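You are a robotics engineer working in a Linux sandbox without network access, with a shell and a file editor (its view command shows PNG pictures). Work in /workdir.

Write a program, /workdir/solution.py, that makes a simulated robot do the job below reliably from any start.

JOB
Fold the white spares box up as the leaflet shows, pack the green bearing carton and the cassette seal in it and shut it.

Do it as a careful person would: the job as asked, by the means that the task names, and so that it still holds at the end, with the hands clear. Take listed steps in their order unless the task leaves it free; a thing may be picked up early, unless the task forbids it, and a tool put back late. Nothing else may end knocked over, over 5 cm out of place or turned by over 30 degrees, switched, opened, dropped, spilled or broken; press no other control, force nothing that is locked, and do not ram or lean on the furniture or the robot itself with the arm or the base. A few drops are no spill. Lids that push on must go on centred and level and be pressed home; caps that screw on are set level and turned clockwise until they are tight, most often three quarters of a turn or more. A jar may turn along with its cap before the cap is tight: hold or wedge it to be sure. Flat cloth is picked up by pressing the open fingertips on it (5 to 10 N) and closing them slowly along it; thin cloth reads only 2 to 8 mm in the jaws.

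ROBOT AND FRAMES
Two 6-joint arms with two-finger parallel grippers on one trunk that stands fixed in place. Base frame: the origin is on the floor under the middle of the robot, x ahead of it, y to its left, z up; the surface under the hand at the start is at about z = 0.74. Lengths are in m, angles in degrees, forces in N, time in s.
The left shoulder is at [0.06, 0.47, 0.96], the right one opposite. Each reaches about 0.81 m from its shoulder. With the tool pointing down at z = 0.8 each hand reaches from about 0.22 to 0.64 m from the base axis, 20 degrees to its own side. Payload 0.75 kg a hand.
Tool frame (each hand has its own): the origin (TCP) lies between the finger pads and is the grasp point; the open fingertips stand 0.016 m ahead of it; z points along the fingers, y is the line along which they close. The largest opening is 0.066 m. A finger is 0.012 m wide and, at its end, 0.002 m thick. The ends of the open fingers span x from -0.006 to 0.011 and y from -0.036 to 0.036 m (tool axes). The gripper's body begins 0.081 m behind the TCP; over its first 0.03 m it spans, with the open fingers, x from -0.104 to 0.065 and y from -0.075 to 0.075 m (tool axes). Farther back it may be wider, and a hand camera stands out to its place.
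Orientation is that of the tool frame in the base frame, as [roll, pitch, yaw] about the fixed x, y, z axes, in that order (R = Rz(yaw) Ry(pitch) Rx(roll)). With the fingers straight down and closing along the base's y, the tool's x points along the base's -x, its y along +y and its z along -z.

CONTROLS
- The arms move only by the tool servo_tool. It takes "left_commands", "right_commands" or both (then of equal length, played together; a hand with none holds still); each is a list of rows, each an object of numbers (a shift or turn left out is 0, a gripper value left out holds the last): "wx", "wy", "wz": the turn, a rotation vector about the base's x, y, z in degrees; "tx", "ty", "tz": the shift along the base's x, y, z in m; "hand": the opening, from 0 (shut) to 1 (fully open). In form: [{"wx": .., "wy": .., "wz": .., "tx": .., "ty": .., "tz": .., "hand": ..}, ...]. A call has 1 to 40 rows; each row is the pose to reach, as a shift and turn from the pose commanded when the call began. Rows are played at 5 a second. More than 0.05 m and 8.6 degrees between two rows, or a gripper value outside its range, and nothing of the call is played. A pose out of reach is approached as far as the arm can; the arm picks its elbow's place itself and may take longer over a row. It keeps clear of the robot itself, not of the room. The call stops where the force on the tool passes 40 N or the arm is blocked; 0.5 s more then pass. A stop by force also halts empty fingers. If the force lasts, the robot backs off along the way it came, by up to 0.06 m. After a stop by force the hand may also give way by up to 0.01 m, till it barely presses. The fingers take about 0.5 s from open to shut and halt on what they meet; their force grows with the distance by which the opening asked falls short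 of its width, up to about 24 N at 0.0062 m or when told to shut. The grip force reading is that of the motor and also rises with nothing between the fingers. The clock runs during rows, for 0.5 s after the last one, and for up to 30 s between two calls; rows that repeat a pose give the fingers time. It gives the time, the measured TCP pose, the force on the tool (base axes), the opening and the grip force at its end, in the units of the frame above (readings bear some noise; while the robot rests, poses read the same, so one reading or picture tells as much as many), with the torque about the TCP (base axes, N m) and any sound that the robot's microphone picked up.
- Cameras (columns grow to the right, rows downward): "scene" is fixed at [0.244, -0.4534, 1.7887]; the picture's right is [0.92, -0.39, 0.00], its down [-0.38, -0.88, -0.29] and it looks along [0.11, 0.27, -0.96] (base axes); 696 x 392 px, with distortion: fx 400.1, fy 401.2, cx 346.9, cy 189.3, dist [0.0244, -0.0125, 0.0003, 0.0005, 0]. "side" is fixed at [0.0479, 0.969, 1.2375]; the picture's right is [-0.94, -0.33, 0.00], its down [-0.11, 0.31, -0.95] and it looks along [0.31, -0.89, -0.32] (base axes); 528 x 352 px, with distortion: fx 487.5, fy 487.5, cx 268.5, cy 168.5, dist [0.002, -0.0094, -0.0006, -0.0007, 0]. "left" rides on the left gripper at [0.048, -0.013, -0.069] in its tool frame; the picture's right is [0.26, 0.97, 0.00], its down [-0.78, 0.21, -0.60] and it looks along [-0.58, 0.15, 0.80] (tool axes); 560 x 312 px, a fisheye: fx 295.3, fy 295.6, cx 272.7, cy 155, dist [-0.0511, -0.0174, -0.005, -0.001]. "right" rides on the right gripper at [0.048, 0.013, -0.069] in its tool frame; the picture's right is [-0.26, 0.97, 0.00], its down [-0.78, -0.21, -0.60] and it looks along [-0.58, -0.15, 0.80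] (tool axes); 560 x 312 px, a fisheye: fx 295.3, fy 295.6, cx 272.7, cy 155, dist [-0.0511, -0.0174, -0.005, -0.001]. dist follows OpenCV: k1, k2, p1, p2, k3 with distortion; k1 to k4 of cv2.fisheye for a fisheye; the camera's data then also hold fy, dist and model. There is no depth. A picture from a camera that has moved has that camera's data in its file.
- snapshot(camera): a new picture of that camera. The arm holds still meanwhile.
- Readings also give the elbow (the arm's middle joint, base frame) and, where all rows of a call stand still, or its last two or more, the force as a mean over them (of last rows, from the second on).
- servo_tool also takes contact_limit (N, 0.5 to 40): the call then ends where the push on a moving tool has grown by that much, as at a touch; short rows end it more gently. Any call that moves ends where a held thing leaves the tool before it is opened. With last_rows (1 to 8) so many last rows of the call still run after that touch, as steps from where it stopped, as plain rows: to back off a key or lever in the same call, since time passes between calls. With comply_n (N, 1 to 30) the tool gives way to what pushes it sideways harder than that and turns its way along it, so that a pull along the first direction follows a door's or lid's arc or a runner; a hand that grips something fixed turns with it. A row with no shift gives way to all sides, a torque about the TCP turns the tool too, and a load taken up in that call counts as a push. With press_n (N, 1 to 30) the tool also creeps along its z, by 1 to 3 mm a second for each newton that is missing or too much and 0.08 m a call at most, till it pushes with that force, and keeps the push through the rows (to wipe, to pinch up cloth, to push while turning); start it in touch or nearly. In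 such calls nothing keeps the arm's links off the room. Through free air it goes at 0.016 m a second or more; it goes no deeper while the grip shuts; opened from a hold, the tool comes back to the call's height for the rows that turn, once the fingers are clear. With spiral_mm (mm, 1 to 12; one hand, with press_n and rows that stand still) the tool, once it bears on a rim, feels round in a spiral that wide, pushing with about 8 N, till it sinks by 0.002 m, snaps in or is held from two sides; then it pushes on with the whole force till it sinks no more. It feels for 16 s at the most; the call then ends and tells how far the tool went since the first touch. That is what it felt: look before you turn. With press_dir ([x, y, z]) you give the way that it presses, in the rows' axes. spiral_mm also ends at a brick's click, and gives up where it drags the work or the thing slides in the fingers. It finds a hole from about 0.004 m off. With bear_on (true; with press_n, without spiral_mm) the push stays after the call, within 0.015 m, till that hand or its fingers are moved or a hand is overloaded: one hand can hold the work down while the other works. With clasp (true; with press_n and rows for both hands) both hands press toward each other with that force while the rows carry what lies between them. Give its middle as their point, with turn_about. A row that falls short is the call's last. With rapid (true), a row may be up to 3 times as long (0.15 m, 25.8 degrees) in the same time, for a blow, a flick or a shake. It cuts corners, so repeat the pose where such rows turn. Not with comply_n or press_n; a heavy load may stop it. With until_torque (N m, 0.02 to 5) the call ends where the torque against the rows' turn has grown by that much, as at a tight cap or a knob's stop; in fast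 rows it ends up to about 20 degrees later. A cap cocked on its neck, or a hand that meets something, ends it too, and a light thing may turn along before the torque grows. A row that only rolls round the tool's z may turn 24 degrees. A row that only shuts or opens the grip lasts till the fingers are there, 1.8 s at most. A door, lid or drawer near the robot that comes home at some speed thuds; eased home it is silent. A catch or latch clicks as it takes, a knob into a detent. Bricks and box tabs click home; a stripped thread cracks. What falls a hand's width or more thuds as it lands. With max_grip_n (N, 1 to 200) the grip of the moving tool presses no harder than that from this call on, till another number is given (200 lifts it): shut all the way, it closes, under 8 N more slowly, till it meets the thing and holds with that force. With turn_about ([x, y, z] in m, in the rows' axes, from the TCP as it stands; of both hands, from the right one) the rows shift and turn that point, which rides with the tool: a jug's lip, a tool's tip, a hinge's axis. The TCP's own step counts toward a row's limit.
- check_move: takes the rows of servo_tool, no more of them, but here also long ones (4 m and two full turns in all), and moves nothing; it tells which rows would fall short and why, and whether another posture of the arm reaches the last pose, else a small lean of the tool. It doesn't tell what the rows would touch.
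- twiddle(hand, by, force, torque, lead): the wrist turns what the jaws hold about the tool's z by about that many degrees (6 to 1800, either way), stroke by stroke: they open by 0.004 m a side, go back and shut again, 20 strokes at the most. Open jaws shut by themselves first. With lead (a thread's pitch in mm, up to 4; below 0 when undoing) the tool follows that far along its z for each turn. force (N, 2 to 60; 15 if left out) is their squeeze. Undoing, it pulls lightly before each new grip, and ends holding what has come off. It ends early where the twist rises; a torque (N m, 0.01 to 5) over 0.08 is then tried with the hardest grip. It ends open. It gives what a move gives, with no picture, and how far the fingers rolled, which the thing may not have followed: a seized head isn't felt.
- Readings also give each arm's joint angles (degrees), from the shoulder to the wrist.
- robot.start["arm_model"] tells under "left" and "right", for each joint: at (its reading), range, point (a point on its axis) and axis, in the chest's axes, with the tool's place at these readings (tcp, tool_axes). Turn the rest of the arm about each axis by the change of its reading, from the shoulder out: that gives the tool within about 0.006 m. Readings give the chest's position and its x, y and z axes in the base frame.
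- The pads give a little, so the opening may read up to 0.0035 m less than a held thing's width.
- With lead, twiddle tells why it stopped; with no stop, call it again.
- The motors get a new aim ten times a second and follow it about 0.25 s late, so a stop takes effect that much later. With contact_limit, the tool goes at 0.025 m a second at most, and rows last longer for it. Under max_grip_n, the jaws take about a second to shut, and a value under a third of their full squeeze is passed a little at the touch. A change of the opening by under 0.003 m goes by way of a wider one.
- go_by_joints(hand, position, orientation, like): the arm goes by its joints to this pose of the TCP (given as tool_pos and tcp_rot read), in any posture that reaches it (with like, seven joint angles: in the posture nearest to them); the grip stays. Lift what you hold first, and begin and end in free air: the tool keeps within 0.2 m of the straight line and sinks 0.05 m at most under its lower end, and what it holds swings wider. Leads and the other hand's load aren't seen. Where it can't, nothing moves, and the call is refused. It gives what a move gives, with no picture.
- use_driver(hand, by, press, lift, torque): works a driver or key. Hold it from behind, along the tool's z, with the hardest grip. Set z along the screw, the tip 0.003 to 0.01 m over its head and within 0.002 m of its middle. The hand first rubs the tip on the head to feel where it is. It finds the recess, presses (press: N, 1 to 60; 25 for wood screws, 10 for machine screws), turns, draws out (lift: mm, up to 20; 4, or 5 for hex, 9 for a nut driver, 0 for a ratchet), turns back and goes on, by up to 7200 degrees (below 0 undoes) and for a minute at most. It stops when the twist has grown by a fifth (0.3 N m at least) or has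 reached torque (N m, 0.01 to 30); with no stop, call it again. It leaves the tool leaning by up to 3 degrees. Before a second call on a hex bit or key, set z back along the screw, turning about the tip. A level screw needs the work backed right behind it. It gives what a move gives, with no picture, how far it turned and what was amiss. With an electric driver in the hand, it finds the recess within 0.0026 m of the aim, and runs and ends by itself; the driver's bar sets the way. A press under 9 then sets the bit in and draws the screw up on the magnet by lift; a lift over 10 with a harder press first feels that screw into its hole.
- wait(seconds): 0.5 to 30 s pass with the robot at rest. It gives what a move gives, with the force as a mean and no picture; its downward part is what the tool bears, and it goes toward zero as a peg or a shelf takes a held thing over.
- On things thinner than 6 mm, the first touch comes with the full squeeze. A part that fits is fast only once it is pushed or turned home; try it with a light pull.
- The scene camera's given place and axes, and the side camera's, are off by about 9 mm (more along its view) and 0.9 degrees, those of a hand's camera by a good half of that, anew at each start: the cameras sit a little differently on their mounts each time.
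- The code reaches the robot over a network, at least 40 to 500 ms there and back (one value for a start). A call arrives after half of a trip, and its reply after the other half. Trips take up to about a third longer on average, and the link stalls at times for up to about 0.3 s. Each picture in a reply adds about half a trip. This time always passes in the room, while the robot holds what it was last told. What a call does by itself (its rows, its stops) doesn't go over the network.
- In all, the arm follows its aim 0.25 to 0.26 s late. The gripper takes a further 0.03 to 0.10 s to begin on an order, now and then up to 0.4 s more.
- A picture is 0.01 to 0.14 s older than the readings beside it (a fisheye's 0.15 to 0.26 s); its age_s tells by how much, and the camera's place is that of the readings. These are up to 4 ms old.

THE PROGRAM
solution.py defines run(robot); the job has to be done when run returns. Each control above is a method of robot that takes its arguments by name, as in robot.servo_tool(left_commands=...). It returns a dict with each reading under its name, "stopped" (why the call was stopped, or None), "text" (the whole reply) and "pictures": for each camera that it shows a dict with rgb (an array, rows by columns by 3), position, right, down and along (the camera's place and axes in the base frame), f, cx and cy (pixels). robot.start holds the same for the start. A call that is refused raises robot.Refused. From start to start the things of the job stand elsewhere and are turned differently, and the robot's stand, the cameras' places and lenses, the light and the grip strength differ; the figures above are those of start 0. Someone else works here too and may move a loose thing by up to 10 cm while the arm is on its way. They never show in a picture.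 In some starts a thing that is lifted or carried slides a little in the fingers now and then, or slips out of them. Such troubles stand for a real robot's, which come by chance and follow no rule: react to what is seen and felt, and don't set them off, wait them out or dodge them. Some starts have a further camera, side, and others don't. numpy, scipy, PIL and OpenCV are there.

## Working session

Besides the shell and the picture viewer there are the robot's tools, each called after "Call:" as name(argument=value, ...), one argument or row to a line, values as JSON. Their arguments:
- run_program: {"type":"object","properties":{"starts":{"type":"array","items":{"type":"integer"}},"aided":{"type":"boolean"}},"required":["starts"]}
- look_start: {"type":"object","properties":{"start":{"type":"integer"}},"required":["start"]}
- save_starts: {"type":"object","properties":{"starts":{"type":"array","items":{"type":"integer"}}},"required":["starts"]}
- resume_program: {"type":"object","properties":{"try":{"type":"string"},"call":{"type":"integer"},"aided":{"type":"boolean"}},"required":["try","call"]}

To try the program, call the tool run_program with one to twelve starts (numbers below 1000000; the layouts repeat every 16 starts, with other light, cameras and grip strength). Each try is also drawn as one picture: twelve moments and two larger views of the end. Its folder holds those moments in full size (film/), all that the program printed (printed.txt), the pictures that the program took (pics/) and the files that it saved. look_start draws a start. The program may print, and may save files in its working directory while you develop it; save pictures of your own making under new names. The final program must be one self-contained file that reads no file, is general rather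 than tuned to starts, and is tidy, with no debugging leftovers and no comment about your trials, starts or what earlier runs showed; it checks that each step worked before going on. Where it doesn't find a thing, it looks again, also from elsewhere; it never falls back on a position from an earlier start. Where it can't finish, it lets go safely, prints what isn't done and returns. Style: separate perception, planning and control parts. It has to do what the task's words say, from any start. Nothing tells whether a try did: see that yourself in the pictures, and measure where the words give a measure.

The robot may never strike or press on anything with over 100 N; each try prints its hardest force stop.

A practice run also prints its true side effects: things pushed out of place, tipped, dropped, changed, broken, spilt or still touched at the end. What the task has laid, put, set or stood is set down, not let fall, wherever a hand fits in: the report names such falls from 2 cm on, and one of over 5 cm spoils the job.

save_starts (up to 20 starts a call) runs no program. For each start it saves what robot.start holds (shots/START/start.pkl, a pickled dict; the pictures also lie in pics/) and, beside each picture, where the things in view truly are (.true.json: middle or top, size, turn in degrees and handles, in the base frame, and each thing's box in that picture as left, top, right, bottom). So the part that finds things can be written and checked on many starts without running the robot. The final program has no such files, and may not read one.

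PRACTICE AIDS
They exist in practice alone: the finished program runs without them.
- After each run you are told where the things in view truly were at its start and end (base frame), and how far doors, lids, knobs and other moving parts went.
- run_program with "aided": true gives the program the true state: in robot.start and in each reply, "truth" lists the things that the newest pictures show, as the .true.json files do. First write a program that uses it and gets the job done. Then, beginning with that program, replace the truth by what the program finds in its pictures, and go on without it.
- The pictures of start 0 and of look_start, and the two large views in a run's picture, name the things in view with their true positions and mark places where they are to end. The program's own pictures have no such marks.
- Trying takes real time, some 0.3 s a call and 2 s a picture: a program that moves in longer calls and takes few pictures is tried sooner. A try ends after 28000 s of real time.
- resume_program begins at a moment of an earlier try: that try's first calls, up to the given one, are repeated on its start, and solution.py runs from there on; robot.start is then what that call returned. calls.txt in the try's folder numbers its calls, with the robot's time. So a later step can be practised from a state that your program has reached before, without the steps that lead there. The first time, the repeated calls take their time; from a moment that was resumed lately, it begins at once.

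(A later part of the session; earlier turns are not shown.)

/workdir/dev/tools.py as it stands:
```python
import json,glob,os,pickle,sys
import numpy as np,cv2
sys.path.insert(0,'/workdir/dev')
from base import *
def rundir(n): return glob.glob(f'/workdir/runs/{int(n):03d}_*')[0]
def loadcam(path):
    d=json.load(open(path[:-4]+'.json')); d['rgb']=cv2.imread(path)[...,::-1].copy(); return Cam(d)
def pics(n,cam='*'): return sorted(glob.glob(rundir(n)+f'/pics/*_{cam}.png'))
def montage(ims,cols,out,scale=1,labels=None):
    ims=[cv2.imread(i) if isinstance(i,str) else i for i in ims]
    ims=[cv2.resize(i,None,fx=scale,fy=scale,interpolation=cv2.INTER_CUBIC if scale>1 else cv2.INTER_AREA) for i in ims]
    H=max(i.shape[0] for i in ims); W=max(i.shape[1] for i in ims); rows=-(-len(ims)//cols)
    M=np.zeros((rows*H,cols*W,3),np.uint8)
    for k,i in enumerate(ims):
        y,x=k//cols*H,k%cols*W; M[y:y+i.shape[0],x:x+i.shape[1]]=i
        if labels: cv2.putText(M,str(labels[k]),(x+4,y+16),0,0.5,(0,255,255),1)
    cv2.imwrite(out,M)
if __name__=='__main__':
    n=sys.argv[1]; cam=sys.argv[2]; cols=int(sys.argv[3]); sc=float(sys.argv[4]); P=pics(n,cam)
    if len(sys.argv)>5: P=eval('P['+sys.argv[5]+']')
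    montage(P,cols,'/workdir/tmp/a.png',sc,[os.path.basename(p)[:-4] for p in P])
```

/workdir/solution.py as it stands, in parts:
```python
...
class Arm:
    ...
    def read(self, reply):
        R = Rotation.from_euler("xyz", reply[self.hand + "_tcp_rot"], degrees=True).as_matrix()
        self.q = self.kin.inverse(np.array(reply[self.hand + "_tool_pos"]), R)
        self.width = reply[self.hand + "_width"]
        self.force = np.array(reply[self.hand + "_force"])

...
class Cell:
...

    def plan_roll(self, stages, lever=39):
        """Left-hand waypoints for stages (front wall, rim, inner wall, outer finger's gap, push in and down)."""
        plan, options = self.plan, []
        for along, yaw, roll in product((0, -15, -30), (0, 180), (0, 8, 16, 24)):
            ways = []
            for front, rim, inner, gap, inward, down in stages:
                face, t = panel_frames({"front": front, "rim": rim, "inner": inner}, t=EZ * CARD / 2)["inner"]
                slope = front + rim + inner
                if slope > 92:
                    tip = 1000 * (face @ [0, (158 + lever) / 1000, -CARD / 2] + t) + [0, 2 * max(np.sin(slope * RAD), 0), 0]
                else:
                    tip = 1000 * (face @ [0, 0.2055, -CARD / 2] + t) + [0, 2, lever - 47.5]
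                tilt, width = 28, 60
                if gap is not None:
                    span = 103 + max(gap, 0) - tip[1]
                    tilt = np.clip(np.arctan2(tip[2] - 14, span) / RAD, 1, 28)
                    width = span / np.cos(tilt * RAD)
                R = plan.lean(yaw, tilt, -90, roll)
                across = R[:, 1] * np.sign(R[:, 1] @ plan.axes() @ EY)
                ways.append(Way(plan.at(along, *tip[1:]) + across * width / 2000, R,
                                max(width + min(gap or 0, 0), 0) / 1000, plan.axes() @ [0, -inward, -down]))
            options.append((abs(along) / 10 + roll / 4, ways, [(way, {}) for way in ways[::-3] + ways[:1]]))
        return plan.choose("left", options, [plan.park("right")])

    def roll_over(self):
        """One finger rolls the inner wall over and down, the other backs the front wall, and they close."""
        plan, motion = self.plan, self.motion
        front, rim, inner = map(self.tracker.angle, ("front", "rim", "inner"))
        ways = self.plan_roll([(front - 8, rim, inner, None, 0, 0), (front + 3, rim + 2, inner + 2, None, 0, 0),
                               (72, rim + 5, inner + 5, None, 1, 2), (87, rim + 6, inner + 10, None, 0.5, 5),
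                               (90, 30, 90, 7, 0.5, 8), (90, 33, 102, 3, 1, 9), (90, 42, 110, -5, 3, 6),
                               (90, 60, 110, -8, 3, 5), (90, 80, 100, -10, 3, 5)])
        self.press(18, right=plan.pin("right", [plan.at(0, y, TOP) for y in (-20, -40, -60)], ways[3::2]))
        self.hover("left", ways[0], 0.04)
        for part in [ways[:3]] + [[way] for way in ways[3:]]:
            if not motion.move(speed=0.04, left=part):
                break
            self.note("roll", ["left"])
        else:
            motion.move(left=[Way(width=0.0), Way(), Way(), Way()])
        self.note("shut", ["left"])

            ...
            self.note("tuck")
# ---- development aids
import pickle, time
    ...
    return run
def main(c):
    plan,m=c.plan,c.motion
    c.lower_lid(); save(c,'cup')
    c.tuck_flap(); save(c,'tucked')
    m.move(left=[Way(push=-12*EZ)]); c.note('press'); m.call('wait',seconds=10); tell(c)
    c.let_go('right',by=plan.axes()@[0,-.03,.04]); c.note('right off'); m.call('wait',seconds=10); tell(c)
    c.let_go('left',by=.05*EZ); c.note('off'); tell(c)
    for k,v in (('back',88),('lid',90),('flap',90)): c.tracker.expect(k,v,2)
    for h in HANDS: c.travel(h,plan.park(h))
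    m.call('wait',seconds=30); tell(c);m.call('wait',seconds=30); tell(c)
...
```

View /workdir/runs/046_start11/film.png

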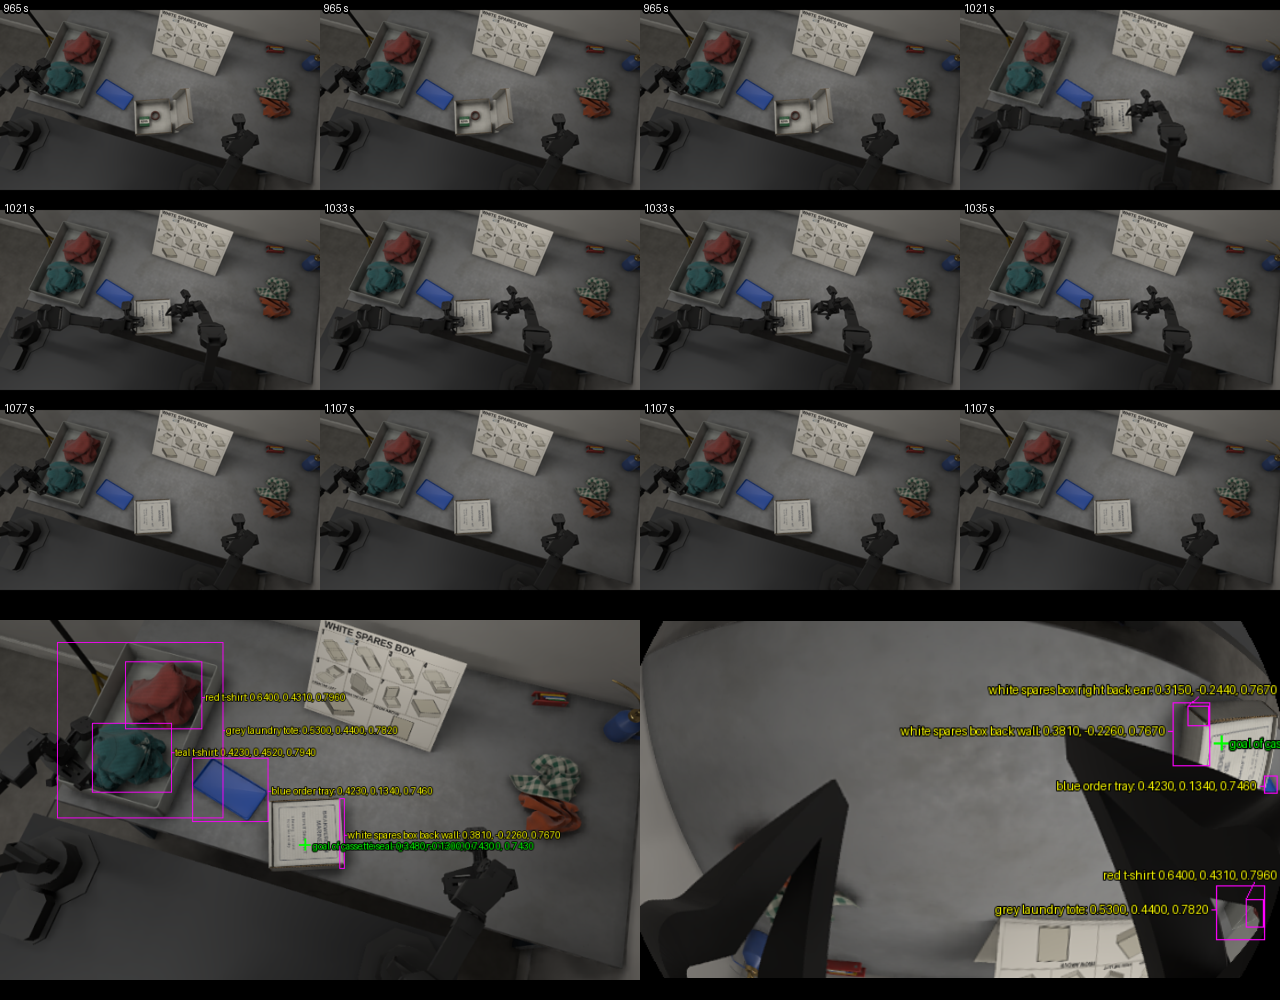

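```bash
cd /workdir; for r in runs/0{24,26,31,34,35,36,37,38,40,42,43,45,46}*; do echo $r $(stat -c %y $r/solution.py | cut -c12-19) $(stat -c %y $r/film.png | cut -c12-19) $(tail -1 $r/calls.txt); done; nproc; python - <<'E'
s=open('/workdir/runs/031_start11/solution.py').read()
i=s.index('    def plan_roll'); j=s.index('# ---- development aids'); print(s[i:j]); print(s[s.rindex('def main'):])
s=open('/workdir/runs/035_start11/solution.py').read(); print(s[s.rindex('def main'):])
s=open('/workdir/runs/034_start11/solution.py').read(); print(s[s.rindex('def main'):])
s=open('/workdir/runs/026_start11/solution.py').read(); print(s[s.rindex('def main'):])
s=open('/workdir/runs/024_start11/solution.py').read(); print(s[s.rindex('def main'):])
E
```

```text
runs/024_start11 08:03:56 00:00:00 49 128.3 s snapshot
runs/026_start11 08:15:15 00:00:00 80 216.9 s snapshot
runs/031_start11 08:46:11 00:00:00 159 431.9 s servo_tool
runs/034_start11 09:26:39 00:00:00 238 578.7 s servo_tool
runs/035_start11 09:29:48 00:00:00 253 603.4 s servo_tool
runs/036_start11 09:37:28 00:00:00 277 665.3 s snapshot
runs/037_start11 09:41:27 00:00:00 323 784.9 s servo_tool
runs/038_start1 10:17:27 00:00:00 364 1003.3 s servo_tool
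runs/038_start11 10:17:26 00:00:00 365 1007.7 s servo_tool
runs/038_start7 10:17:27 00:00:00 365 1101.2 s servo_tool
runs/040_start11 11:35:51 00:00:00 332 840.5 s snapshot
runs/042_start11 11:50:41 00:00:00 391 989.3 s snapshot
runs/043_start11 11:58:15 00:00:00 399 1004.0 s snapshot
runs/045_start11 12:05:28 00:00:00 418 1115.8 s snapshot
runs/046_start11 12:09:12 00:00:00 412 1107.4 s snapshot
2Traceback (most recent call last):
  File "<stdin>", line 2, in <module>
ValueError: substring not found
```

```bash
cd /workdir; grep -v '^   !' runs/031_start11/printed.txt | cut -c1-200 | tail -62; echo; cut -c1-220 runs/034_start11/printed.txt | tail -14; cut -c1-220 runs/035_start11/printed.txt | tail -22
```

```text
 81 sync TRUE {'far': 80.6, 'near': 82.3} [  0.423  -0.229   0.741 -18.      0.   ]
    choose right room 6 tip [-99. -20.  19.] tilt 4 to 0 bracket 90 (0.0s)
 88 sync TRUE {'far': 80.6, 'near': 82.3} [ 0.41  -0.239  0.742 -1.     0.   ]
== st2 at call 89
    choose right room 12 tip [133. 137.  16.] tilt 16 to 38 bracket 38 (0.0s)
    choose left room 12 tip [-70. 186.   5.] tilt 30 to -85 bracket -91 (0.1s)
    choose right room 12 tip [ 127. -138.   17.] tilt 0 to 18 bracket 18 (0.0s)
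 97 far back ear | r [ 58.1 -79.2  27.5] e[ 0.2 -2.8 -0.5] F[-6. -3.  2.] w0 far=85 fbe=135 near=82 [408 -240 742 -2 0]
    choose right room 12 tip [-130. -137.   17.] tilt 0 to 28 bracket 28 (0.0s)
102 near back ear | r [-57.4 -74.9  27. ] e[1.2 0.1 0.3] F[-4. -3.  1.] w0 far=80 fbe=76 near=77 nbe=148 [419 -236 742 2 0]
    choose right room 12 tip [132. 137.  16.] tilt 16 to 38 bracket 7 (0.0s)
108 far front ear | r [58.4 77.  31.5] e[-0.1  1.1  3.6] F[ 7.  5. -2.] w0 far=91 fbe=76 ffe=132 near=74 nbe=84 [417 -237 742 1 0]
112 sync TRUE {'far': 81.5, 'fbe': 76.2, 'ffe': 74.6, 'near': 74.2, 'nbe': 84.5} [ 0.417 -0.236  0.742  1.     0.   ]
    choose right room 12 tip [-134.  137.   11.] tilt 0 to 49 bracket 49 (0.0s)
    choose left room 6 tip [ 70. 188.   6.] tilt 43 to -76 bracket 60 (0.3s)
    choose right room 12 tip [-133.  137.   12.] tilt 0 to 79 bracket 79 (0.0s)
119 near front ear | r [-64.   76.3  32.9] e[-0.9  1.8  1.2] F[ 4.  6. -2.] w0 far=82 fbe=76 ffe=75 near=87 nbe=84 nfe=145 [417 -236 742 1 0]
123 sync TRUE {'far': 81.4, 'fbe': 76.2, 'ffe': 74.6, 'near': 81.3, 'nbe': 84.5, 'nfe': 82.6} [ 0.416 -0.234  0.742  1.     0.   ]
== ears at call 124
    choose left room 12 tip [-80. 165.  27.] tilt 40 to -90 bracket 0 (0.0s)
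    choose right room 12  (0.0s)
126 grip | l [-137.2  658.9  247.9] e[-1.4  2.  -2.1] F[ 3. -1.  0.] w66 | r [-98.  -30.5  18.2] e[-0.5 -0.5 -1.8] F[-4. -3.  3.] w2 far=81 fbe=76 ffe=74 near=86 nbe=84 nfe=83 [411 -234 742 1 0]
128 lifted | l [-77.8 190.3  29.8] e[ 2.2 -2.3  2.4] F[-1.  2.  4.] w66 | r [-97.3 -29.8  50.2] e[0.2 0.2 0.2] F[-0.  1. -6.] w2 far=81 fbe=76 ffe=74 near=79 nbe=84 nfe=83 [411 -234 760 1 8]
129  TRUE {'far': 81.2, 'fbe': 76.1, 'ffe': 74.5, 'near': 78.5, 'nbe': 84.5, 'nfe': 82.6} [ 0.412 -0.234  0.76   1.     8.   ]
132 lowered | l [-79.  164.9  41.3] e[ 1.   0.6 -1. ] F[ 6. -7. -8.] w60 | r [-99.8 -31.8  18.8] e[-2.3 -1.8 -1.2] F[ 0.  1. 11.] w2 far=81 fbe=76 ffe=74 front=13 inner=6 near=87 nbe=84 nfe=83 rim=7 [
133 up | l [-78.9 148.8  76.7] e[ 1.   2.3 -1.9] F[ 2. -2. -6.] w49 | r [-99.7 -31.9  18. ] e[-2.2 -1.9 -2. ] F[ 0.  1. 13.] w2 far=81 fbe=76 ffe=75 front=37 inner=7 near=87 nbe=84 nfe=83 rim=8 [410 -
134 up | l [-78.5 114.1  97. ] e[ 1.5  2.5 -1.3] F[-7. 13.  2.] w37 | r [-99.6 -32.   18. ] e[-2.1 -2.  -2. ] F[ 2.  1. 13.] w2 far=76 fbe=76 ffe=83 front=67 inner=7 near=87 nbe=84 nfe=87 rim=8 [410 -
135 up | l [-76.4  87.6  98.1] e[3.6 2.  0.4] F[-3.  7.  3.] w25 | r [-99.5 -32.   18. ] e[-2. -2. -2.] F[ 0.  1. 13.] w2 far=76 fbe=76 ffe=89 front=88 inner=6 near=87 nbe=84 nfe=89 rim=7 [410 -239 74
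138 free | l [-76.4 169.9 118.5] e[ 0.7  0.7 -0.4] F[  7. -10.  -5.] w49 | r [-99.5 -32.   18. ] e[-2. -2. -2.] F[ 0. -0. 13.] w2 far=76 fbe=76 ffe=76 front=49 near=87 nbe=84 nfe=84 [410 -239 741 0 0]
140 sync TRUE {'far': 76.3, 'fbe': 76.1, 'ffe': 75.7, 'front': 49.1, 'near': 86.7, 'nbe': 84.4, 'nfe': 84.3} [ 0.41  -0.239  0.741  0.     0.   ]
145 sync TRUE {'fbe': 76.1, 'nbe': 84.4} [ 0.373 -0.131  0.742 -1.     0.   ]
== st3 at call 145
    choose left room 10 tip [-29. 210.  40.] tilt 23 to -71 bracket 180 (0.0s)
    choose right room 12 tip [ -4. -17.   4.] tilt 30 to 97 bracket -10 (0.5s)
151 up | l [-30.8 125.1  83.1] e[-2.  -2.   1.2] F[-5. 10.  0.] w48 far=75 fbe=76 ffe=90 front=90 inner=3 near=81 nbe=84 nfe=90 rim=4 [373 -131 741 -1 0]
152 roll | l [-31.8 102.1  79. ] e[-3.1 -5.   1.3] F[-5. 11.  4.] w48 far=75 fbe=76 ffe=106 front=94 inner=13 near=80 nbe=84 nfe=121 rim=16 [373 -131 741 -1 0]
153 roll | l [-32.2  96.2  69.2] e[-3.5 -1.9 -1.5] F[-3.  8.  6.] w49 far=75 fbe=76 ffe=104 front=94 inner=13 near=80 nbe=84 nfe=118 rim=33 [373 -131 741 -1 0]
154 roll | l [-32.2  93.4  59.4] e[-3.4  0.6 -2.2] F[-5.  7.  8.] w49 far=78 fbe=76 ffe=107 front=93 inner=13 near=80 nbe=84 nfe=107 rim=50 [373 -131 741 -1 0]
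155 roll | l [-31.9  90.7  51. ] e[-3.2  2.2  1.2] F[-8. 12. 15.] w48 far=80 fbe=76 ffe=107 front=92 inner=38 near=81 nbe=84 nfe=104 rim=45 [373 -131 741 -1 0]
156 roll | l [-32.1  85.5  49.7] e[-3.   0.8  9.9] F[-13.  24.  24.] w37 far=82 fbe=76 ffe=106 front=92 inner=50 near=82 nbe=84 nfe=103 rim=41 [373 -131 741 -1 0]
157 shut | l [-30.   83.4  48.4] e[0. 0. 0.] F[ 5. -8.  1.] w50 far=82 fbe=76 ffe=96 front=91 inner=55 near=82 nbe=84 nfe=96 rim=40 [374 -132 741 -1 0]
159 free | l [-28.7  86.7  97.7] e[-0.1  1.2 -0.6] F[-0. -1. -5.] w46 | r [14.3 -4.1 78.5] e[14.5 13.3 22.5] F[-1.  1. -6.] w0 far=81 fbe=76 ffe=81 front=52 inner=31 near=82 nbe=84 nfe=83 rim=23 [374 
== end at call 159

217 sync TRUE {'far': 81.1, 'fbe': 75.9, 'ffe': 80.3, 'front': 51.1, 'inner': 67.2, 'near': 82.5, 'nbe': 84.1, 'nfe': 82.6, 'rim': 23.5} [ 0.384 -0.125  0.742  8.     0.   ]
    choose left room 7 tip [  2. 142.  57.] tilt 29 to -75 bracket 180 (0.0s)
    choose right room 12 tip [  2. -39.   3.] tilt 12 to 35 bracket -55 (0.1s)
227 roll | l [  2.3 104.8  46.6] e[ 0.3  0.4 -1.5] F[-4.  9.  3.] w60 far=79 fbe=76 ffe=94 front=77 inner=73 near=81 nbe=84 nfe=87 rim=26 [383 -125 741 8 0]
228 roll | l [ 3.1 90.3 37.4] e[1.2 0.6 1.6] F[-7. 10. 11.] w60 far=85 fbe=76 ffe=114 front=91 inner=74 near=81 nbe=84 nfe=96 rim=27 [383 -125 741 8 0]
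229 roll | l [ 3.3 84.6 37. ] e[ 1.6 -2.4 10.4] F[-6. 13. 21.] w53 far=86 fbe=76 ffe=114 front=91 inner=75 near=81 nbe=84 nfe=96 rim=28 [383 -125 741 8 0]
230 roll | l [ 2.5 87.7 22.9] e[ 1.3 -0.2  0.7] F[-1.  4. 11.] w41 far=86 fbe=76 ffe=90 front=90 inner=102 near=84 nbe=84 nfe=91 rim=30 [383 -126 741 8 0]
231 roll | l [ 1.7 89.7 20.1] e[ 1.1 -0.8  1.8] F[-5. 12. 11.] w31 far=85 fbe=76 ffe=90 front=89 inner=108 near=85 nbe=84 nfe=89 rim=36 [383 -126 741 8 0]
232 roll | l [ 1.4 92.9 18.2] e[ 1.2 -2.7  2.8] F[-4. 12.  8.] w23 far=86 fbe=76 ffe=90 front=89 inner=113 near=86 nbe=84 nfe=90 rim=43 [383 -126 741 8 0]
233 roll | l [ 1.5 98.6 15.1] e[ 1.4 -0.   1.3] F[-5. 16.  9.] w9 far=88 fbe=76 ffe=90 front=91 inner=123 near=88 nbe=84 nfe=90 rim=55 [383 -126 741 8 0]
234 shut | l [ 1.5 98.8 14.8] e[1.5 0.2 1. ] F[-8. 16.  8.] w8 far=88 fbe=76 ffe=90 front=90 inner=121 near=88 nbe=84 nfe=90 rim=58 [383 -126 741 8 0]
== shut at call 236
238 free | l [  4.1 100.9  68.5] e[3.2 2.7 3.1] F[ 0.  0. -5.] w50 | r [ -0.7 -57.3  59. ] e[ 3.4 -5.4  5.6] F[-0. -0. -6.] w0 far=81 fbe=76 ffe=81 front=52 inner=70 near=83 nbe=84 nfe=83 rim=30 [382 -125 741 8 0]
== end at call 238
    choose right room -0 tip [ 87. 100.  60.] tilt 43 to 91 bracket 33 (0.8s)
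242 touch | l [-1.1 95.8 14.8] e[-1.1 -2.8  1. ] F[-0.  6.  8.] w8 | r [ 86.1 100.   62.8] e[-1.2  0.   3.2] F[1. 0. 3.] w0 far=88 fbe=76 ffe=90 front=90 inner=120 near=88 nbe=84 nfe=90 rim=60 [381 -130 742 8 0]
243 p8 | l [-2.5 94.8 14.6] e[-2.5 -3.9  0.8] F[-0.  4.  6.] w8 | r [82.6 99.7 61.2] e[-4.7 -0.2  1.5] F[ 3.  3. 14.] w0 far=88 fbe=76 ffe=90 front=90 inner=120 near=88 nbe=84 nfe=90 rim=60 [380 -131 742 8 0]
244 p14 | l [-4.  93.8 14.7] e[-4.  -4.8  0.9] F[-0.  3.  5.] w8 | r [81.2 98.4 60.9] e[-6.1 -1.5  1.3] F[ 3.  8. 21.] w0 far=88 fbe=76 ffe=90 front=90 inner=119 near=88 nbe=84 nfe=90 rim=60 [378 -132 741 8 0]
245 p19 | l [-4.1 93.6 14.6] e[-4.1 -5.   0.8] F[0. 3. 5.] w8 | r [80.7 98.2 60.4] e[-6.6 -1.7  0.8] F[ 3. 11. 28.] w0 far=88 fbe=76 ffe=90 front=90 inner=119 near=88 nbe=84 nfe=90 rim=60 [378 -132 741 8 0]
246 p23 | l [-4.2 93.3 14.8] e[-4.3 -5.4  1. ] F[1. 3. 4.] w8 | r [80.4 97.7 60.1] e[-7.  -2.2  0.5] F[ 8. 15. 35.] w0 far=88 fbe=76 ffe=90 front=90 inner=119 near=88 nbe=84 nfe=90 rim=61 [377 -132 741 7 0]
247 w0.004 18.7 | l [-4.4 93.2 14.7] e[-4.4 -5.4  0.9] F[0. 3. 6.] w8 | r [80.3 97.6 60.1] e[-7.  -2.3  0.4] F[ 8. 16. 34.] w0 far=88 fbe=76 ffe=90 front=90 inner=119 near=88 nbe=84 nfe=90 rim=61 [377 -133 741 7 0]
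248 w0.006 11.3 | l [-4.4 93.1 14.5] e[-4.4 -5.5  0.7] F[-2.  6.  4.] w9 | r [80.1 97.3 59.9] e[-7.2 -2.6  0.3] F[ 8. 14. 34.] w0 far=88 fbe=76 ffe=90 front=90 inner=117 near=88 nbe=84 nfe=90 rim=63 [377 -133 741 7 0]
249 w0.008 5.3 | l [-4.6 93.  13.6] e[-4.7 -5.6 -0.2] F[-2.  7.  3.] w9 | r [80.  97.1 59.6] e[-7.4 -2.8 -0. ] F[ 4. 12. 34.] w0 far=88 fbe=76 ffe=90 front=90 inner=110 near=88 nbe=84 nfe=90 rim=70 [377 -133 741 7 0]
   ! 250  ['heard: click, click']
250 w0.01 0.6 | l [-11.7  92.4   9.6] e[-11.7  -6.3  -4.2] F[1. 0. 2.] w10 | r [79.5 95.9 59. ] e[-7.8 -4.  -0.6] F[ 4. 11. 34.] w0 far=89 fbe=76 ffe=90 front=90 inner=100 near=89 nbe=84 nfe=90 rim=80 [377 -133 741 7 0]
251 shut | l [-11.7  92.3   9.5] e[-11.7  -6.3  -4.3] F[ 0. -1.  4.] w8 | r [79.  95.7 58.9] e[-8.3 -4.3 -0.7] F[ 6. 11. 34.] w0 far=89 fbe=76 ffe=90 front=90 inner=100 near=89 nbe=84 nfe=90 rim=80 [377 -134 741 7 0]
253 free | l [  3.6 102.5  62.9] e[2.5 1.4 4.3] F[ 0. -1. -6.] w50 | r [ 81.5  96.6 112.2] e[2.5 1.2 3.4] F[-0.  1. -6.] w0 far=89 fbe=76 ffe=90 front=90 inner=97 near=89 nbe=84 nfe=90 rim=82 [375 -138 741 7 0]
== end at call 253
```

```bash
cd /workdir; python - <<'E'
s=open('/workdir/runs/031_start11/solution.py').read()
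i=s.index('    def roll_over'); j=s.index('# ---- development aids'); print(s[i:j]); print(s[s.rindex('def main'):][:1800])
for r in ('035','034','026','024'):
    s=open(f'/workdir/runs/{r}_start11/solution.py').read(); print('#',r); print(s[s.rindex('def main'):])
E
for r in runs/038*; do stat -c '%w %y %n' $r $r/printed.txt $r/calls.txt $r/ck_end.pkl; done; stat -c '%w %y %n' runs/046*/{solution.py,printed.txt,ck_cup.pkl,ck_end.pkl}; stat -c '%w %y %n' runs/024*/{solution.py,printed.txt,ck_cal.pkl,ck_end.pkl}
```

```text
    def roll_over(self):
        """One finger rolls the inner wall over and down, the other backs the front wall, and they close."""
        plan, motion, tracker, lever = self.plan, self.motion, self.tracker, 33
        rest = tracker.angle("front")
        # front wall's angle, bend over the rim, the hand's lean, its push inward and downward
        stages = [(rest - 12, 0, 22, 0, 0), (rest, 0, 22, 0, 0), ((rest + 90) / 2, 0, 22, 1, 0), (90, 0, 22, 2, 0),
                  (91, 15, 22, 4, 1), (91, 30, 22, 4, 3), (90, 50, 22, 2, 6), (88, 70, 22, 0, 7), (88, 90, 22, 0, 7),
                  (89, 110, 18, 1, 7), (90, 130, 10, 2, 6), (90, 150, 4, 3, 4), (90, 165, 0, 3, 3), (90, 180, 0, 3, 3)]
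        options = []
        for along, yaw, roll in product((0, -15, -30), (0, 180), (0, 8, 16, 24)):
            ways = []
            for front, bend, tilt, inward, down in stages:
                face, t = panel_frames({"front": front, "rim": bend / 2, "inner": bend / 2}, t=EZ * CARD / 2)["inner"]
                if bend:
                    tip = 1000 * (face @ [0, (158 + lever) / 1000, -CARD / 2] + t) + [0, 2 * max(np.cos(bend * RAD), 0), 0]
                else:
                    tip = 1000 * (face @ [0, 0.2055, -CARD / 2] + t) + [0, 2, lever - 47.5]
                R = plan.lean(yaw, tilt, -90, roll)
                width = 48 if bend <= 90 else (103.5 - tip[1]) / np.cos(tilt * RAD)
                across = R[:, 1] * np.sign(R[:, 1] @ plan.axes() @ EY)
                ways.append(Way(plan.at(along, *tip[1:]) + across * width / 2000, R,
                                (width - np.clip((bend - 90) / 15, 0, 4)) / 1000, plan.axes() @ [0, -inward, -down]))
            options.append((abs(along) / 10 + roll / 4, ways, [(ways[i], {}) for i in (0, 3, 8, 11, 13)]))
        ways = plan.choose("left", options, [plan.park("right")])
        self.press(18, right=plan.pin("right", [plan.at(0, y, TOP) for y in (20, 0, -20, -40)], ways[3::2]))
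        self.hover("left", ways[0], 0.04)
        motion.move(speed=0.06, left=ways[:4], right=[Way(push=plan.axes() @ [0, 1, -18])])
        self.note("up", ["left"])
        for part in (ways[4:6], ways[6:7], ways[7:8], ways[8:9], ways[9:10], ways[10:11], ways[11:12], ways[12:13], ways[13:]):
            if not motion.move(speed=0.04, left=part):
                break
            self.note("roll", ["left"])
        else:
            motion.move(left=[Way(width=0.0), Way(), Way(), Way()])
        self.note("shut", ["left"])
        motion.move(left=[Way(push=0 * EZ), Way(width=0.045), Way()])
        self.let_go(*HANDS, by=0.05 * EZ)
        self.note("free")

def main(c):
    sync(c); plan=c.plan
    c.shift_box(np.array([.41,-.24,0])); sync(c)
    c.travel('right',plan.park('right')); save(c,'st2')
    for ears,spots in((('far back ear','near back ear','far front ear'),[(-70,190),(-60,135)]),(('near front ear',),[(70,192),(40,192)])):
        ways=c.plan_ear(ears[-1],'right',[plan.park('left')])
        c.press(12,left=plan.pin('left',[plan.at(*p,TOP) for p in spots],[None]+ways[::3]))
        for ear in ears: c.fold_ear(ear,'right')
        c.let_go('left'); sync(c)
    c.travel('left',plan.park('left')); save(c,'ears')
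    c.raise_front(); c.tracker.expect('front',50,5)
    c.travel('left',plan.park('left')); sync(c)
    c.slide_held(c.grip,np.array([.375,-.13,0]))
    c.travel('right',plan.park('right')); sync(c); save(c,'st3')
    c.roll_over()
run=auto(main,Cell,('026','end'))

# 035
def main(c):
    plan,m=c.plan,c.motion
    for k,v in (('front',90),('rim',58),('inner',121),('near',88),('far',88)): c.tracker.expect(k,v,2)
    c.let_go('right',by=0.06*EZ)
    way=plan.pin('right',[plan.at(x,96.5,56.5) for x in (55,70,85,-55,-70,-85)])
    c.hover('right',way)
    m.move(speed=.04,right=[Way(way.tip)]); c.note('touch')
    for f in (8,14,19,23):
        if not m.move(right=[Way(push=-f*EZ)]): break
        c.note(f'p{f}')
    for w in (.004,.006,.008,.010):
        m.move(left=[Way(width=w),Way(),Way()]); c.note(f'w{w} {m.reply["left_grasp_force"]}')
    m.move(left=[Way(width=0),Way(),Way()]); c.note('shut')
    c.roll_off()
run=auto(main,Cell,('034','shut'))

# 034
def main(c):
    plan=c.plan
    c.travel('left',plan.park('left')); sync(c)
    c.shift_box(np.array([.375,-.13,8])); sync(c)
    for k,v in (('front',52),('rim',23),('inner',67)): c.tracker.expect(k,v,2)
    c.roll_over(); c.picture('left'); c.picture('right'); save(c,'shut'); c.roll_off()
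run=auto(main,Cell,('033','end'))

# 026
def main(c):
    sync(c)
    c.travel('left',c.plan.park('left'))
    c.fold_side('far'); sync(c); save(c,'farup')
    c.fold_side('near'); sync(c)
run=auto(main,Cell,('025','far'))

# 024
def main(c):
    c.calibrate(); sync(c); save(c,'cal')
    c.drag(STATION,{'left':(-30,180),'right':(0,-125)}); c.note('dragged'); sync(c); save(c,'drag')
    c.start_side('near','left','right',65); c.tracker.expect('near',19,3); sync(c); save(c,'near')
    c.start_side('far','right','left',70); sync(c)
run=auto(main,Cell)

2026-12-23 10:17:27.588027015 +0000 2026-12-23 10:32:37.624060276 +0000 runs/038_start1
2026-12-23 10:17:28.104027034 +0000 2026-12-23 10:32:11.608128355 +0000 runs/038_start1/printed.txt
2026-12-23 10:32:37.516060272 +0000 1970-01-01 00:00:00.000000000 +0000 runs/038_start1/calls.txt
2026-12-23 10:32:11.607270345 +0000 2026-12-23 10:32:11.608128355 +0000 runs/038_start1/ck_end.pkl
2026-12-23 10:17:26.552026977 +0000 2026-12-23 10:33:11.412061511 +0000 runs/038_start11
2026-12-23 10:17:27.043837920 +0000 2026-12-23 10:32:41.709602021 +0000 runs/038_start11/printed.txt
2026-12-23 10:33:11.260061505 +0000 1970-01-01 00:00:00.000000000 +0000 runs/038_start11/calls.txt
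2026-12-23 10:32:41.708877271 +0000 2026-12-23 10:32:41.709602021 +0000 runs/038_start11/ck_end.pkl
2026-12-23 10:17:27.672027018 +0000 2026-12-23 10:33:27.124062085 +0000 runs/038_start7
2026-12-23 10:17:28.223205679 +0000 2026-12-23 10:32:54.545238006 +0000 runs/038_start7/printed.txt
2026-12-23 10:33:26.960062079 +0000 1970-01-01 00:00:00.000000000 +0000 runs/038_start7/calls.txt
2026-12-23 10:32:54.544480376 +0000 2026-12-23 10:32:54.545238006 +0000 runs/038_start7/ck_end.pkl
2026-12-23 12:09:12.152272061 +0000 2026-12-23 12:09:12.154070044 +0000 runs/046_start11/solution.py
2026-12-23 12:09:12.681809912 +0000 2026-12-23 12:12:09.832751653 +0000 runs/046_start11/printed.txt
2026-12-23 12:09:45.908273295 +0000 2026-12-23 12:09:45.911274212 +0000 runs/046_start11/ck_cup.pkl
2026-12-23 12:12:09.828278555 +0000 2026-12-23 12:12:09.832751653 +0000 runs/046_start11/ck_end.pkl
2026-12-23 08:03:56.655734222 +0000 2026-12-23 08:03:56.660632546 +0000 runs/024_start11/solution.py
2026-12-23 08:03:57.167734240 +0000 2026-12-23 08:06:10.123592881 +0000 runs/024_start11/printed.txt
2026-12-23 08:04:31.827735507 +0000 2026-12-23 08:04:31.833377369 +0000 runs/024_start11/ck_cal.pkl
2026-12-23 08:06:10.119739100 +0000 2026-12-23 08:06:10.123592881 +0000 runs/024_start11/ck_end.pkl
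```

```bash
cd /workdir; tail -c 1500 runs/038_start1/solution.py; for r in 1 7; do tail -5 runs/038_start$r/printed.txt | cut -c1-200; done; grep -v '^   !' runs/024_start11/printed.txt | cut -c1-200 | tail -32;  grep -v '^   !' runs/026_start11/printed.txt | cut -c1-200 | tail -12
```

```text
        finally: save(c,'end')
    return run
def main(c):
    plan,m=c.plan,c.motion
    m.go(**{h:[plan.park(h)] for h in HANDS})
    c.tracker.x[[0,1,5]]=[.45,-.15,0]
    rng=np.random.default_rng(int(abs(m.robot.start['left_tool_pos'][0])*1e4)); D=[]
    for h in HANDS:
        arm=c.arms[h]; n=0
        while n<90:
            tip=np.array([rng.uniform(.27,.58),rng.uniform(-.2,.25) if h=='left' else rng.uniform(-.55,0),rng.choice([rng.uniform(.80,.84),rng.uniform(.8,1.03)])])
            away=bearing_of(tip-arm.kin.shoulder)
            way=Way(tip,pointing(away+rng.uniform(-140,140),rng.uniform(0,48),away+rng.uniform(-150,150)),rng.choice([0,.066]))
            q=plan.joints(h,way)
            if plan.room(h,q,.066,plan.other_balls(h),{})<14 or np.abs(q-arm.aim)[3:].max()>130: continue
            try: R=plan.route(h,way)
            except GiveUp: continue
            for k in range(2):
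                arm.bias[:]=0; before=arm.q.copy()
                if k: 
                    q2=q+rng.choice([-1,1],6)*rng.uniform(.2,2.5,6)*[.6,.6,.6,1.5,1,1.5]
                    R=[Way(*c.tracker.tip_pose(h,q2))]
                else: 
                    before=plan.joints(h,R[-2]) if len(R)>1 else before
                m.move(speed=.15 if k==0 else .05,spin=35,**{h:R})
                D.append((h=='left',k,*arm.kin.inverse(*arm.told),*arm.q,*before,*arm.aim,arm.width))
            n+=1
        c.travel(h,plan.park(h))
    np.save('sag.npy',np.array(D,float))
run=auto(main,Cell)
== end at call 364
== end at call 365
 13 sync TRUE {} [ 0.476 -0.253  0.741 -9.     0.   ]
   offset [-0.0029 -0.0013 -0.3602]
== cal at call 13
    choose left room 5 tip [-27. 177.   6.] tilt 36 to -43 bracket -43 (0.0s)
    choose right room 12 tip [   0. -125.    3.] tilt 0 to 25 bracket 25 (0.0s)
 18 dragged | l [-35.4 180.2  37.6] e[-1.4  0.2  0. ] F[ 7. -9. -6.] w0 | r [  -6.  -122.7   31.5] e[-0.7  0.9 -1. ] F[ 0. -0. -7.] w0  [428 -231 741 -17 0]
 19 sync TRUE {} [  0.428  -0.231   0.741 -17.      0.   ]
== drag at call 19
    choose left room 8 tip [-107.   82.    5.] tilt 30 to -47 bracket -47 (0.1s)
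    choose right room 12 tip [114.  64.   6.] tilt 18 to 117 bracket 90 (0.0s)
 24 down | l [-108.2   82.8    5.6] e[-1.   0.8  0.5] F[ 1. -4. 21.] w0 | r [123.7  62.2   7.2] e[ 0.9 -1.5  2.5] F[-8. -5. 11.] w65  [427 -228 742 -17 0]
 25 in | l [-110.1   82.8    5.6] e[-3.   0.8  0.5] F[-2.  0. 28.] w0 | r [109.7  63.7   9.5] e[-4.2  0.   2.3] F[16. -4. -3.] w66  [425 -227 742 -17 0]
 26 lift | l [-110.6   82.8    5.6] e[-3.4  0.8  0.5] F[-1. -2. 27.] w0 | r [107.3  63.9  41.6] e[-1.1  0.2  6.7] F[22. -2. -3.] w66 far=2 near=7 front=1 back=2 [424 -227 754 -17 7]
 27 lift | l [-111.1   82.6    5.6] e[-4.   0.7  0.5] F[ 0. -1. 26.] w0 | r [ 84.8  64.2 116.7] e[-3.8  0.4  8.3] F[20. -1.  2.] w66 nfe=2 far=5 near=25 front=3 back=7 [416 -224 783 -17 25]
 28 lift | l [-111.2   82.6    5.8] e[-4.1  0.6  0.7] F[-1.  0. 28.] w0 | r [ 40.   65.6 179.9] e[-7.2  1.8  7.8] F[17. -1.  5.] w66 far=8 near=43 front=4 back=11 [400 -218 809 -16 43]
 30 back | l [-111.6   82.7    5.7] e[-4.4  0.7  0.6] F[-0.  0. 25.] w0 | r [101.8  66.6  67.8] e[-2.5  2.9  7.8] F[ 2. -9.  5.] w66 far=2 near=14 front=3 back=3 [423 -225 764 -17 14]
 31 off | l [-111.5   82.7    5.6] e[-4.3  0.8  0.5] F[-0. -2. 25.] w0 | r [120.1  66.7  88.1] e[-1.7  0.1  0.3] F[-13.  -4.  -0.] w66 far=1 near=12 front=3 back=2 [423 -225 761 -17 12]
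 32 free | l [-111.9   84.2   35.1] e[-0.5  1.5 -0.5] F[  6. -14.  -6.] w0 | r [120.7  66.7  88.1] e[-1.2  0.   0.3] F[-11.  -4.   0.] w66 near=17 far=1 [425 -224 741 -17 0]
 33 sync TRUE {'near': 17.1, 'far': 1.2} [  0.425  -0.224   0.741 -17.      0.   ]
== near at call 33
    choose right room 12 tip [113.  94.   4.] tilt 12 to 48 bracket 48 (0.0s)
    choose left room 12 tip [-119.   76.   31.] tilt 43 to -18 bracket -90 (0.0s)
 40 down | l [-129.9   76.6   25.9] e[-1.9  0.7 -3.9] F[-2.  9.  4.] w66 | r [112.1  92.9   5. ] e[-1.  -0.6  1.3] F[-1. -0. 24.] w0 near=17 [424 -225 742 -17 0]
 41 in | l [-86.3 100.   32.2] e[32.7 24.1  6.3] F[-6.  4.  2.] w66 | r [112.3  92.7   4.9] e[-0.8 -0.8  1.2] F[ 3.  2. 25.] w0 far=4 near=33 [424 -224 748 -17 4]
 42 lift | l [-59.5 114.7  68.8] e[23.9 14.7 11.5] F[-5. -4. -6.] w66 | r [112.3  92.7   4.9] e[-0.8 -0.8  1.2] F[ 2.  1. 24.] w0 ffe=1 front=2 far=17 near=27 back=5 [427 -224 770 -18 17]
 43 lift | l [-27.1 133.8 130.3] e[32.3 33.8  1.5] F[-0. -2. -8.] w66 | r [112.3  92.8   5.1] e[-0.9 -0.8  1.4] F[ 1.  1. 26.] w0 nfe=1 ffe=1 far=38 front=5 near=22 back=9 [442 -225 802 -20 38]
 44 lift | l [  9.  137.8 173.9] e[ 23.6  37.8 -15.6] F[-15.  25.  -5.] w66 | r [111.6  92.9   5.5] e[-1.5 -0.6  1.8] F[ 3.  1. 27.] w0 nfe=1 ffe=1 far=54 front=2 near=22 back=17 [459 -229 823 -22 54]
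 46 back | l [-41.9 132.2  91.9] e[36.  32.2 10. ] F[ 0. -2.  3.] w66 | r [111.1  92.4   4.7] e[-2.  -1.1  1. ] F[ 2.  2. 26.] w0 ffe=2 nfe=1 front=4 far=27 near=22 back=8 [431 -224 785 -18 27]
 47 off | l [-62.  131.5 114. ] e[-0.  -0.7  2.1] F[  6. -13.  -5.] w66 | r [111.1  92.4   4.7] e[-2.1 -1.1  1. ] F[ 2.  2. 26.] w0 nfe=2 ffe=2 far=27 front=4 near=22 back=8 [432 -224 785 -19 27]
 48 free | l [-63.6 130.9 114.6] e[-1.7 -1.3  2.7] F[  5. -11.  -5.] w66 | r [111.9  93.7  37.8] e[0.8 1.3 3.1] F[ 0.  0. -6.] w0 nfe=2 ffe=1 far=26 near=22 back=6 [436 -225 792 -19 19]
 49 sync TRUE {'nfe': 2.4, 'ffe': 1.3, 'far': 26.5, 'near': 22.2, 'back': 6.1} [  0.436  -0.225   0.792 -19.     19.   ]
== end at call 49
 68 down | r [-120.3   -0.3    3.3] e[-1.5 -0.3  0.4] F[ 0.  0. 13.] w66 near=22 far=81 nw=1 fbe=-1 ffe=-1 [428 -230 741 -17 0]
 69 stage 32 | r [-121.9   -0.4   10.5] e[ 2.6 -0.4  0.3] F[ 5.  4. -3.] w29 near=32 far=81 nw=1 fbe=-1 ffe=-1 [425 -229 741 -17 0]
 70 stage 50 | r [-119.7   -0.5   23.4] e[ 1.  -0.5  0.8] F[-1. -2. -2.] w15 near=52 far=81 nw=1 fbe=-1 ffe=-1 [424 -229 741 -17 0]
 71 stage 69 | r [-108.3   -0.2   31.4] e[ 2.2 -0.2  0.6] F[ 0. -1. -2.] w6 near=70 far=81 fbe=-1 ffe=-1 nw=1 [426 -228 741 -17 0]
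 72 stage 88 | r [-99.8  -0.1  33.1] e[-2.3 -0.1 -1. ] F[-6. -4.  3.] w4 near=77 far=81 fbe=-1 ffe=-1 nw=1 [430 -229 741 -17 0]
 73 stage 103 | r [-89.3   0.1  34. ] e[-0.3  0.1  0.8] F[-7. -4.  8.] w3 near=96 far=81 fbe=-1 ffe=-1 nw=1 [430 -229 741 -17 0]
 74 stage 120 | r [-77.1  -0.1  30.4] e[ 2.7 -0.1  1. ] F[-4. -2.  6.] w2 near=120 far=81 fbe=-1 ffe=-1 nw=1 [430 -229 741 -17 0]
 75 stage 138 | r [-69.8  -0.5  24.7] e[ 2.3 -0.5  1.5] F[-7. -2. 12.] w2 near=138 nbe=-2 nfe=-2 far=81 fbe=-1 ffe=-1 nw=1 [430 -229 741 -17 0]
 76 held | r [-69.2  -0.4  24. ] e[ 2.8 -0.4  0.9] F[-4. -1. 10.] w2 near=139 nbe=-7 nfe=-7 far=81 fbe=-1 ffe=-1 nw=1 [430 -229 741 -17 0]
 79 free | r [-98.7  -0.2  83. ] e[ 0.1  0.5 -0.9] F[ 0.  1. -7.] w30 near=82 nbe=-1 nfe=-1 far=81 fbe=-1 ffe=-1 nw=1 [423 -229 741 -18 0]
 80 sync TRUE {'near': 82.3, 'nbe': -1.2, 'nfe': -1.2, 'far': 80.6, 'fbe': -1.0, 'ffe': -1.0, 'nw': 1.2} [  0.423  -0.229   0.741 -18.      0.   ]
== end at call 80
```

```bash
cd /workdir; ls runs/031_start11/pics runs/034_start11/pics runs/040_start11/pics runs/042_start11/pics runs/043_start11/pics | grep png | tr '\n' ' '; python - <<'E'
import sys; sys.path.insert(0,'dev')
from tools import *
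fs=[f for r in (26,31,34,40,42,43) for f in pics(r,'scene')]
ims=[];lab=[]
for f in fs:
    im=cv2.imread(f)[130:330,250:520]; ims.append(im); lab.append(f.split('/')[-3][:3]+' '+os.path.basename(f)[:3])
idx=np.linspace(0,len(ims)-1,9).astype(int)
montage([ims[i] for i in idx],3,'tmp/a.png',1.8,[lab[i] for i in idx])
E
```

```text
110_scene.png 111_scene.png 119_scene.png 147_scene.png 159_scene.png 166_scene.png 167_left.png 178_scene.png 183_scene.png 252_left.png 256_scene.png 266_scene.png 285_left.png 286_right.png 375_scene.png 384_scene.png 393_scene.png 397_scene.png 409_scene.png 420_scene.png 444_scene.png 457_scene.png 446_scene.png 457_scene.png 466_scene.png 467_left.png 
```

View /workdir/tmp/a.png

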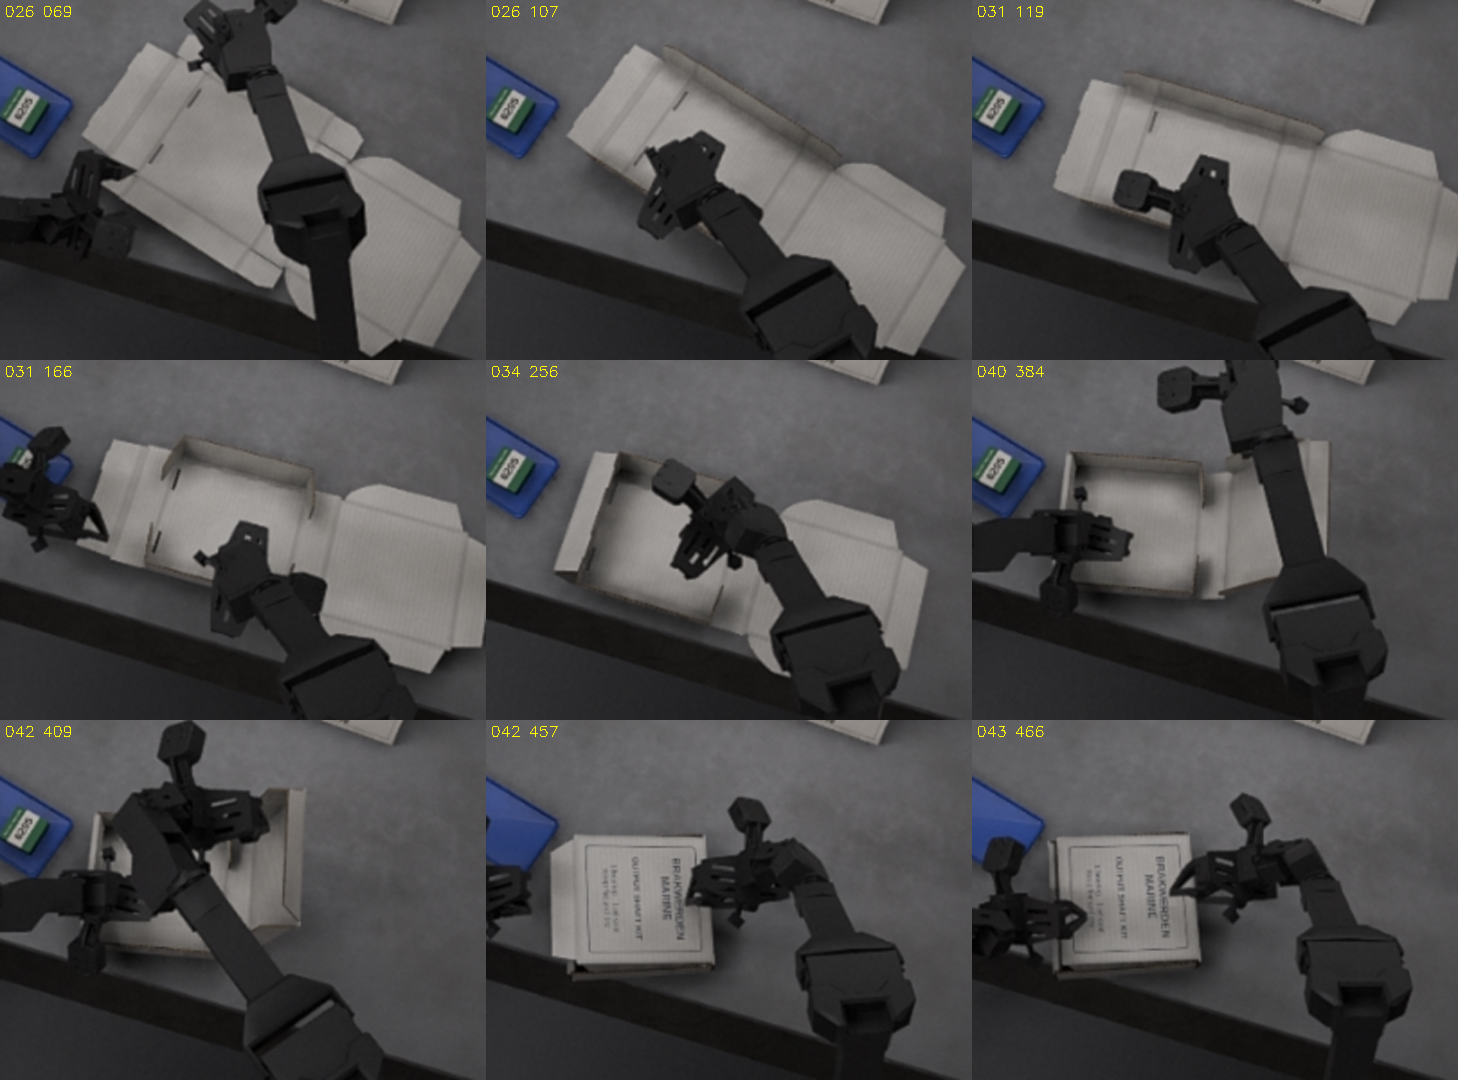

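```bash
cd /workdir; python - <<'E'
import sys; sys.path.insert(0,'dev')
from tools import *
from scipy.ndimage import gaussian_filter as g
def chroma(im,s=.8):
    f=im.astype(float)+6; c=np.log(g(f[...,2],s)/g(f[...,0],s)); m=np.median(c); return np.repeat(np.clip(90+(c-m)*900,0,255).astype(np.uint8)[...,None],3,2)
ims=[]
for f in ('runs/034_start11/pics/256_scene.png','runs/042_start11/pics/444_scene.png'):
    im=cv2.imread(f)[140:296,260:540]; ims+= [cv2.resize(i,None,fx=2,fy=2,interpolation=cv2.INTER_CUBIC) for i in (im,chroma(im))]
for f in ('runs/031_start11/pics/167_left.png','runs/034_start11/pics/252_left.png'):
    im=cv2.imread(f); ims+=[im,chroma(im)]
montage(ims,2,'tmp/a.png')
for s in range(16):
    im=cv2.imread(glob.glob(f'shots/{s}/pics/*scene.png')[0]).astype(float); j=json.load(open(glob.glob(f'shots/{s}/pics/*scene.true.json')[0])); c=loadcam(glob.glob(f'shots/{s}/pics/*scene.png')[0])
    L=im.mean(2); w=im[(L>np.percentile(L,95))]; t=im[150:200,440:490].reshape(-1,3); ch=np.log((im[...,2]+6)/(im[...,0]+6))
    print(s,np.median(w,0),np.median(t,0),round(np.log(np.median(w,0)[2]/np.median(w,0)[0])-np.log(np.median(t,0)[2]/np.median(t,0)[0]),3),ch[150:200,440:490].std().round(3),im.shape)
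E
```

```text
0 [171. 185. 190.] [73. 76. 77.] 0.052 0.047 (392, 696, 3)
1 [188. 198. 199.] [145. 148. 146.] 0.05 0.038 (392, 696, 3)
2 [194. 208. 212.] [33. 35. 35.] 0.03 0.029 (392, 696, 3)
3 [165. 171. 174.] [99. 99. 99.] 0.053 0.02 (392, 696, 3)
4 [135. 145. 148.] [92. 96. 96.] 0.049 0.018 (392, 696, 3)
5 [175. 193. 209.] [80.5 61.  56. ] 0.54 0.37 (392, 696, 3)
6 [207. 226. 227.] [173. 191. 194.] -0.022 0.037 (392, 696, 3)
7 [197. 201. 204.] [49. 47. 47.] 0.077 0.038 (392, 696, 3)
8 [202. 212. 203.] [136. 138. 131.] 0.042 0.008 (392, 696, 3)
9 [194. 215. 228.] [114. 103.  92.] 0.376 0.397 (392, 696, 3)
10 [200. 205. 210.] [189. 194. 200.] -0.008 0.004 (392, 696, 3)
11 [150. 154. 158.] [93. 91. 93.] 0.052 0.018 (392, 696, 3)
12 [173. 187. 197.] [30. 33. 37.] -0.08 0.064 (392, 696, 3)
13 [200. 207. 194.] [47. 47. 43.] 0.058 0.037 (392, 696, 3)
14 [198. 201. 192.] [134. 131. 123.] 0.055 0.04 (392, 696, 3)
15 [152. 164. 173.] [23. 24. 26.] 0.007 0.079 (392, 696, 3)
```

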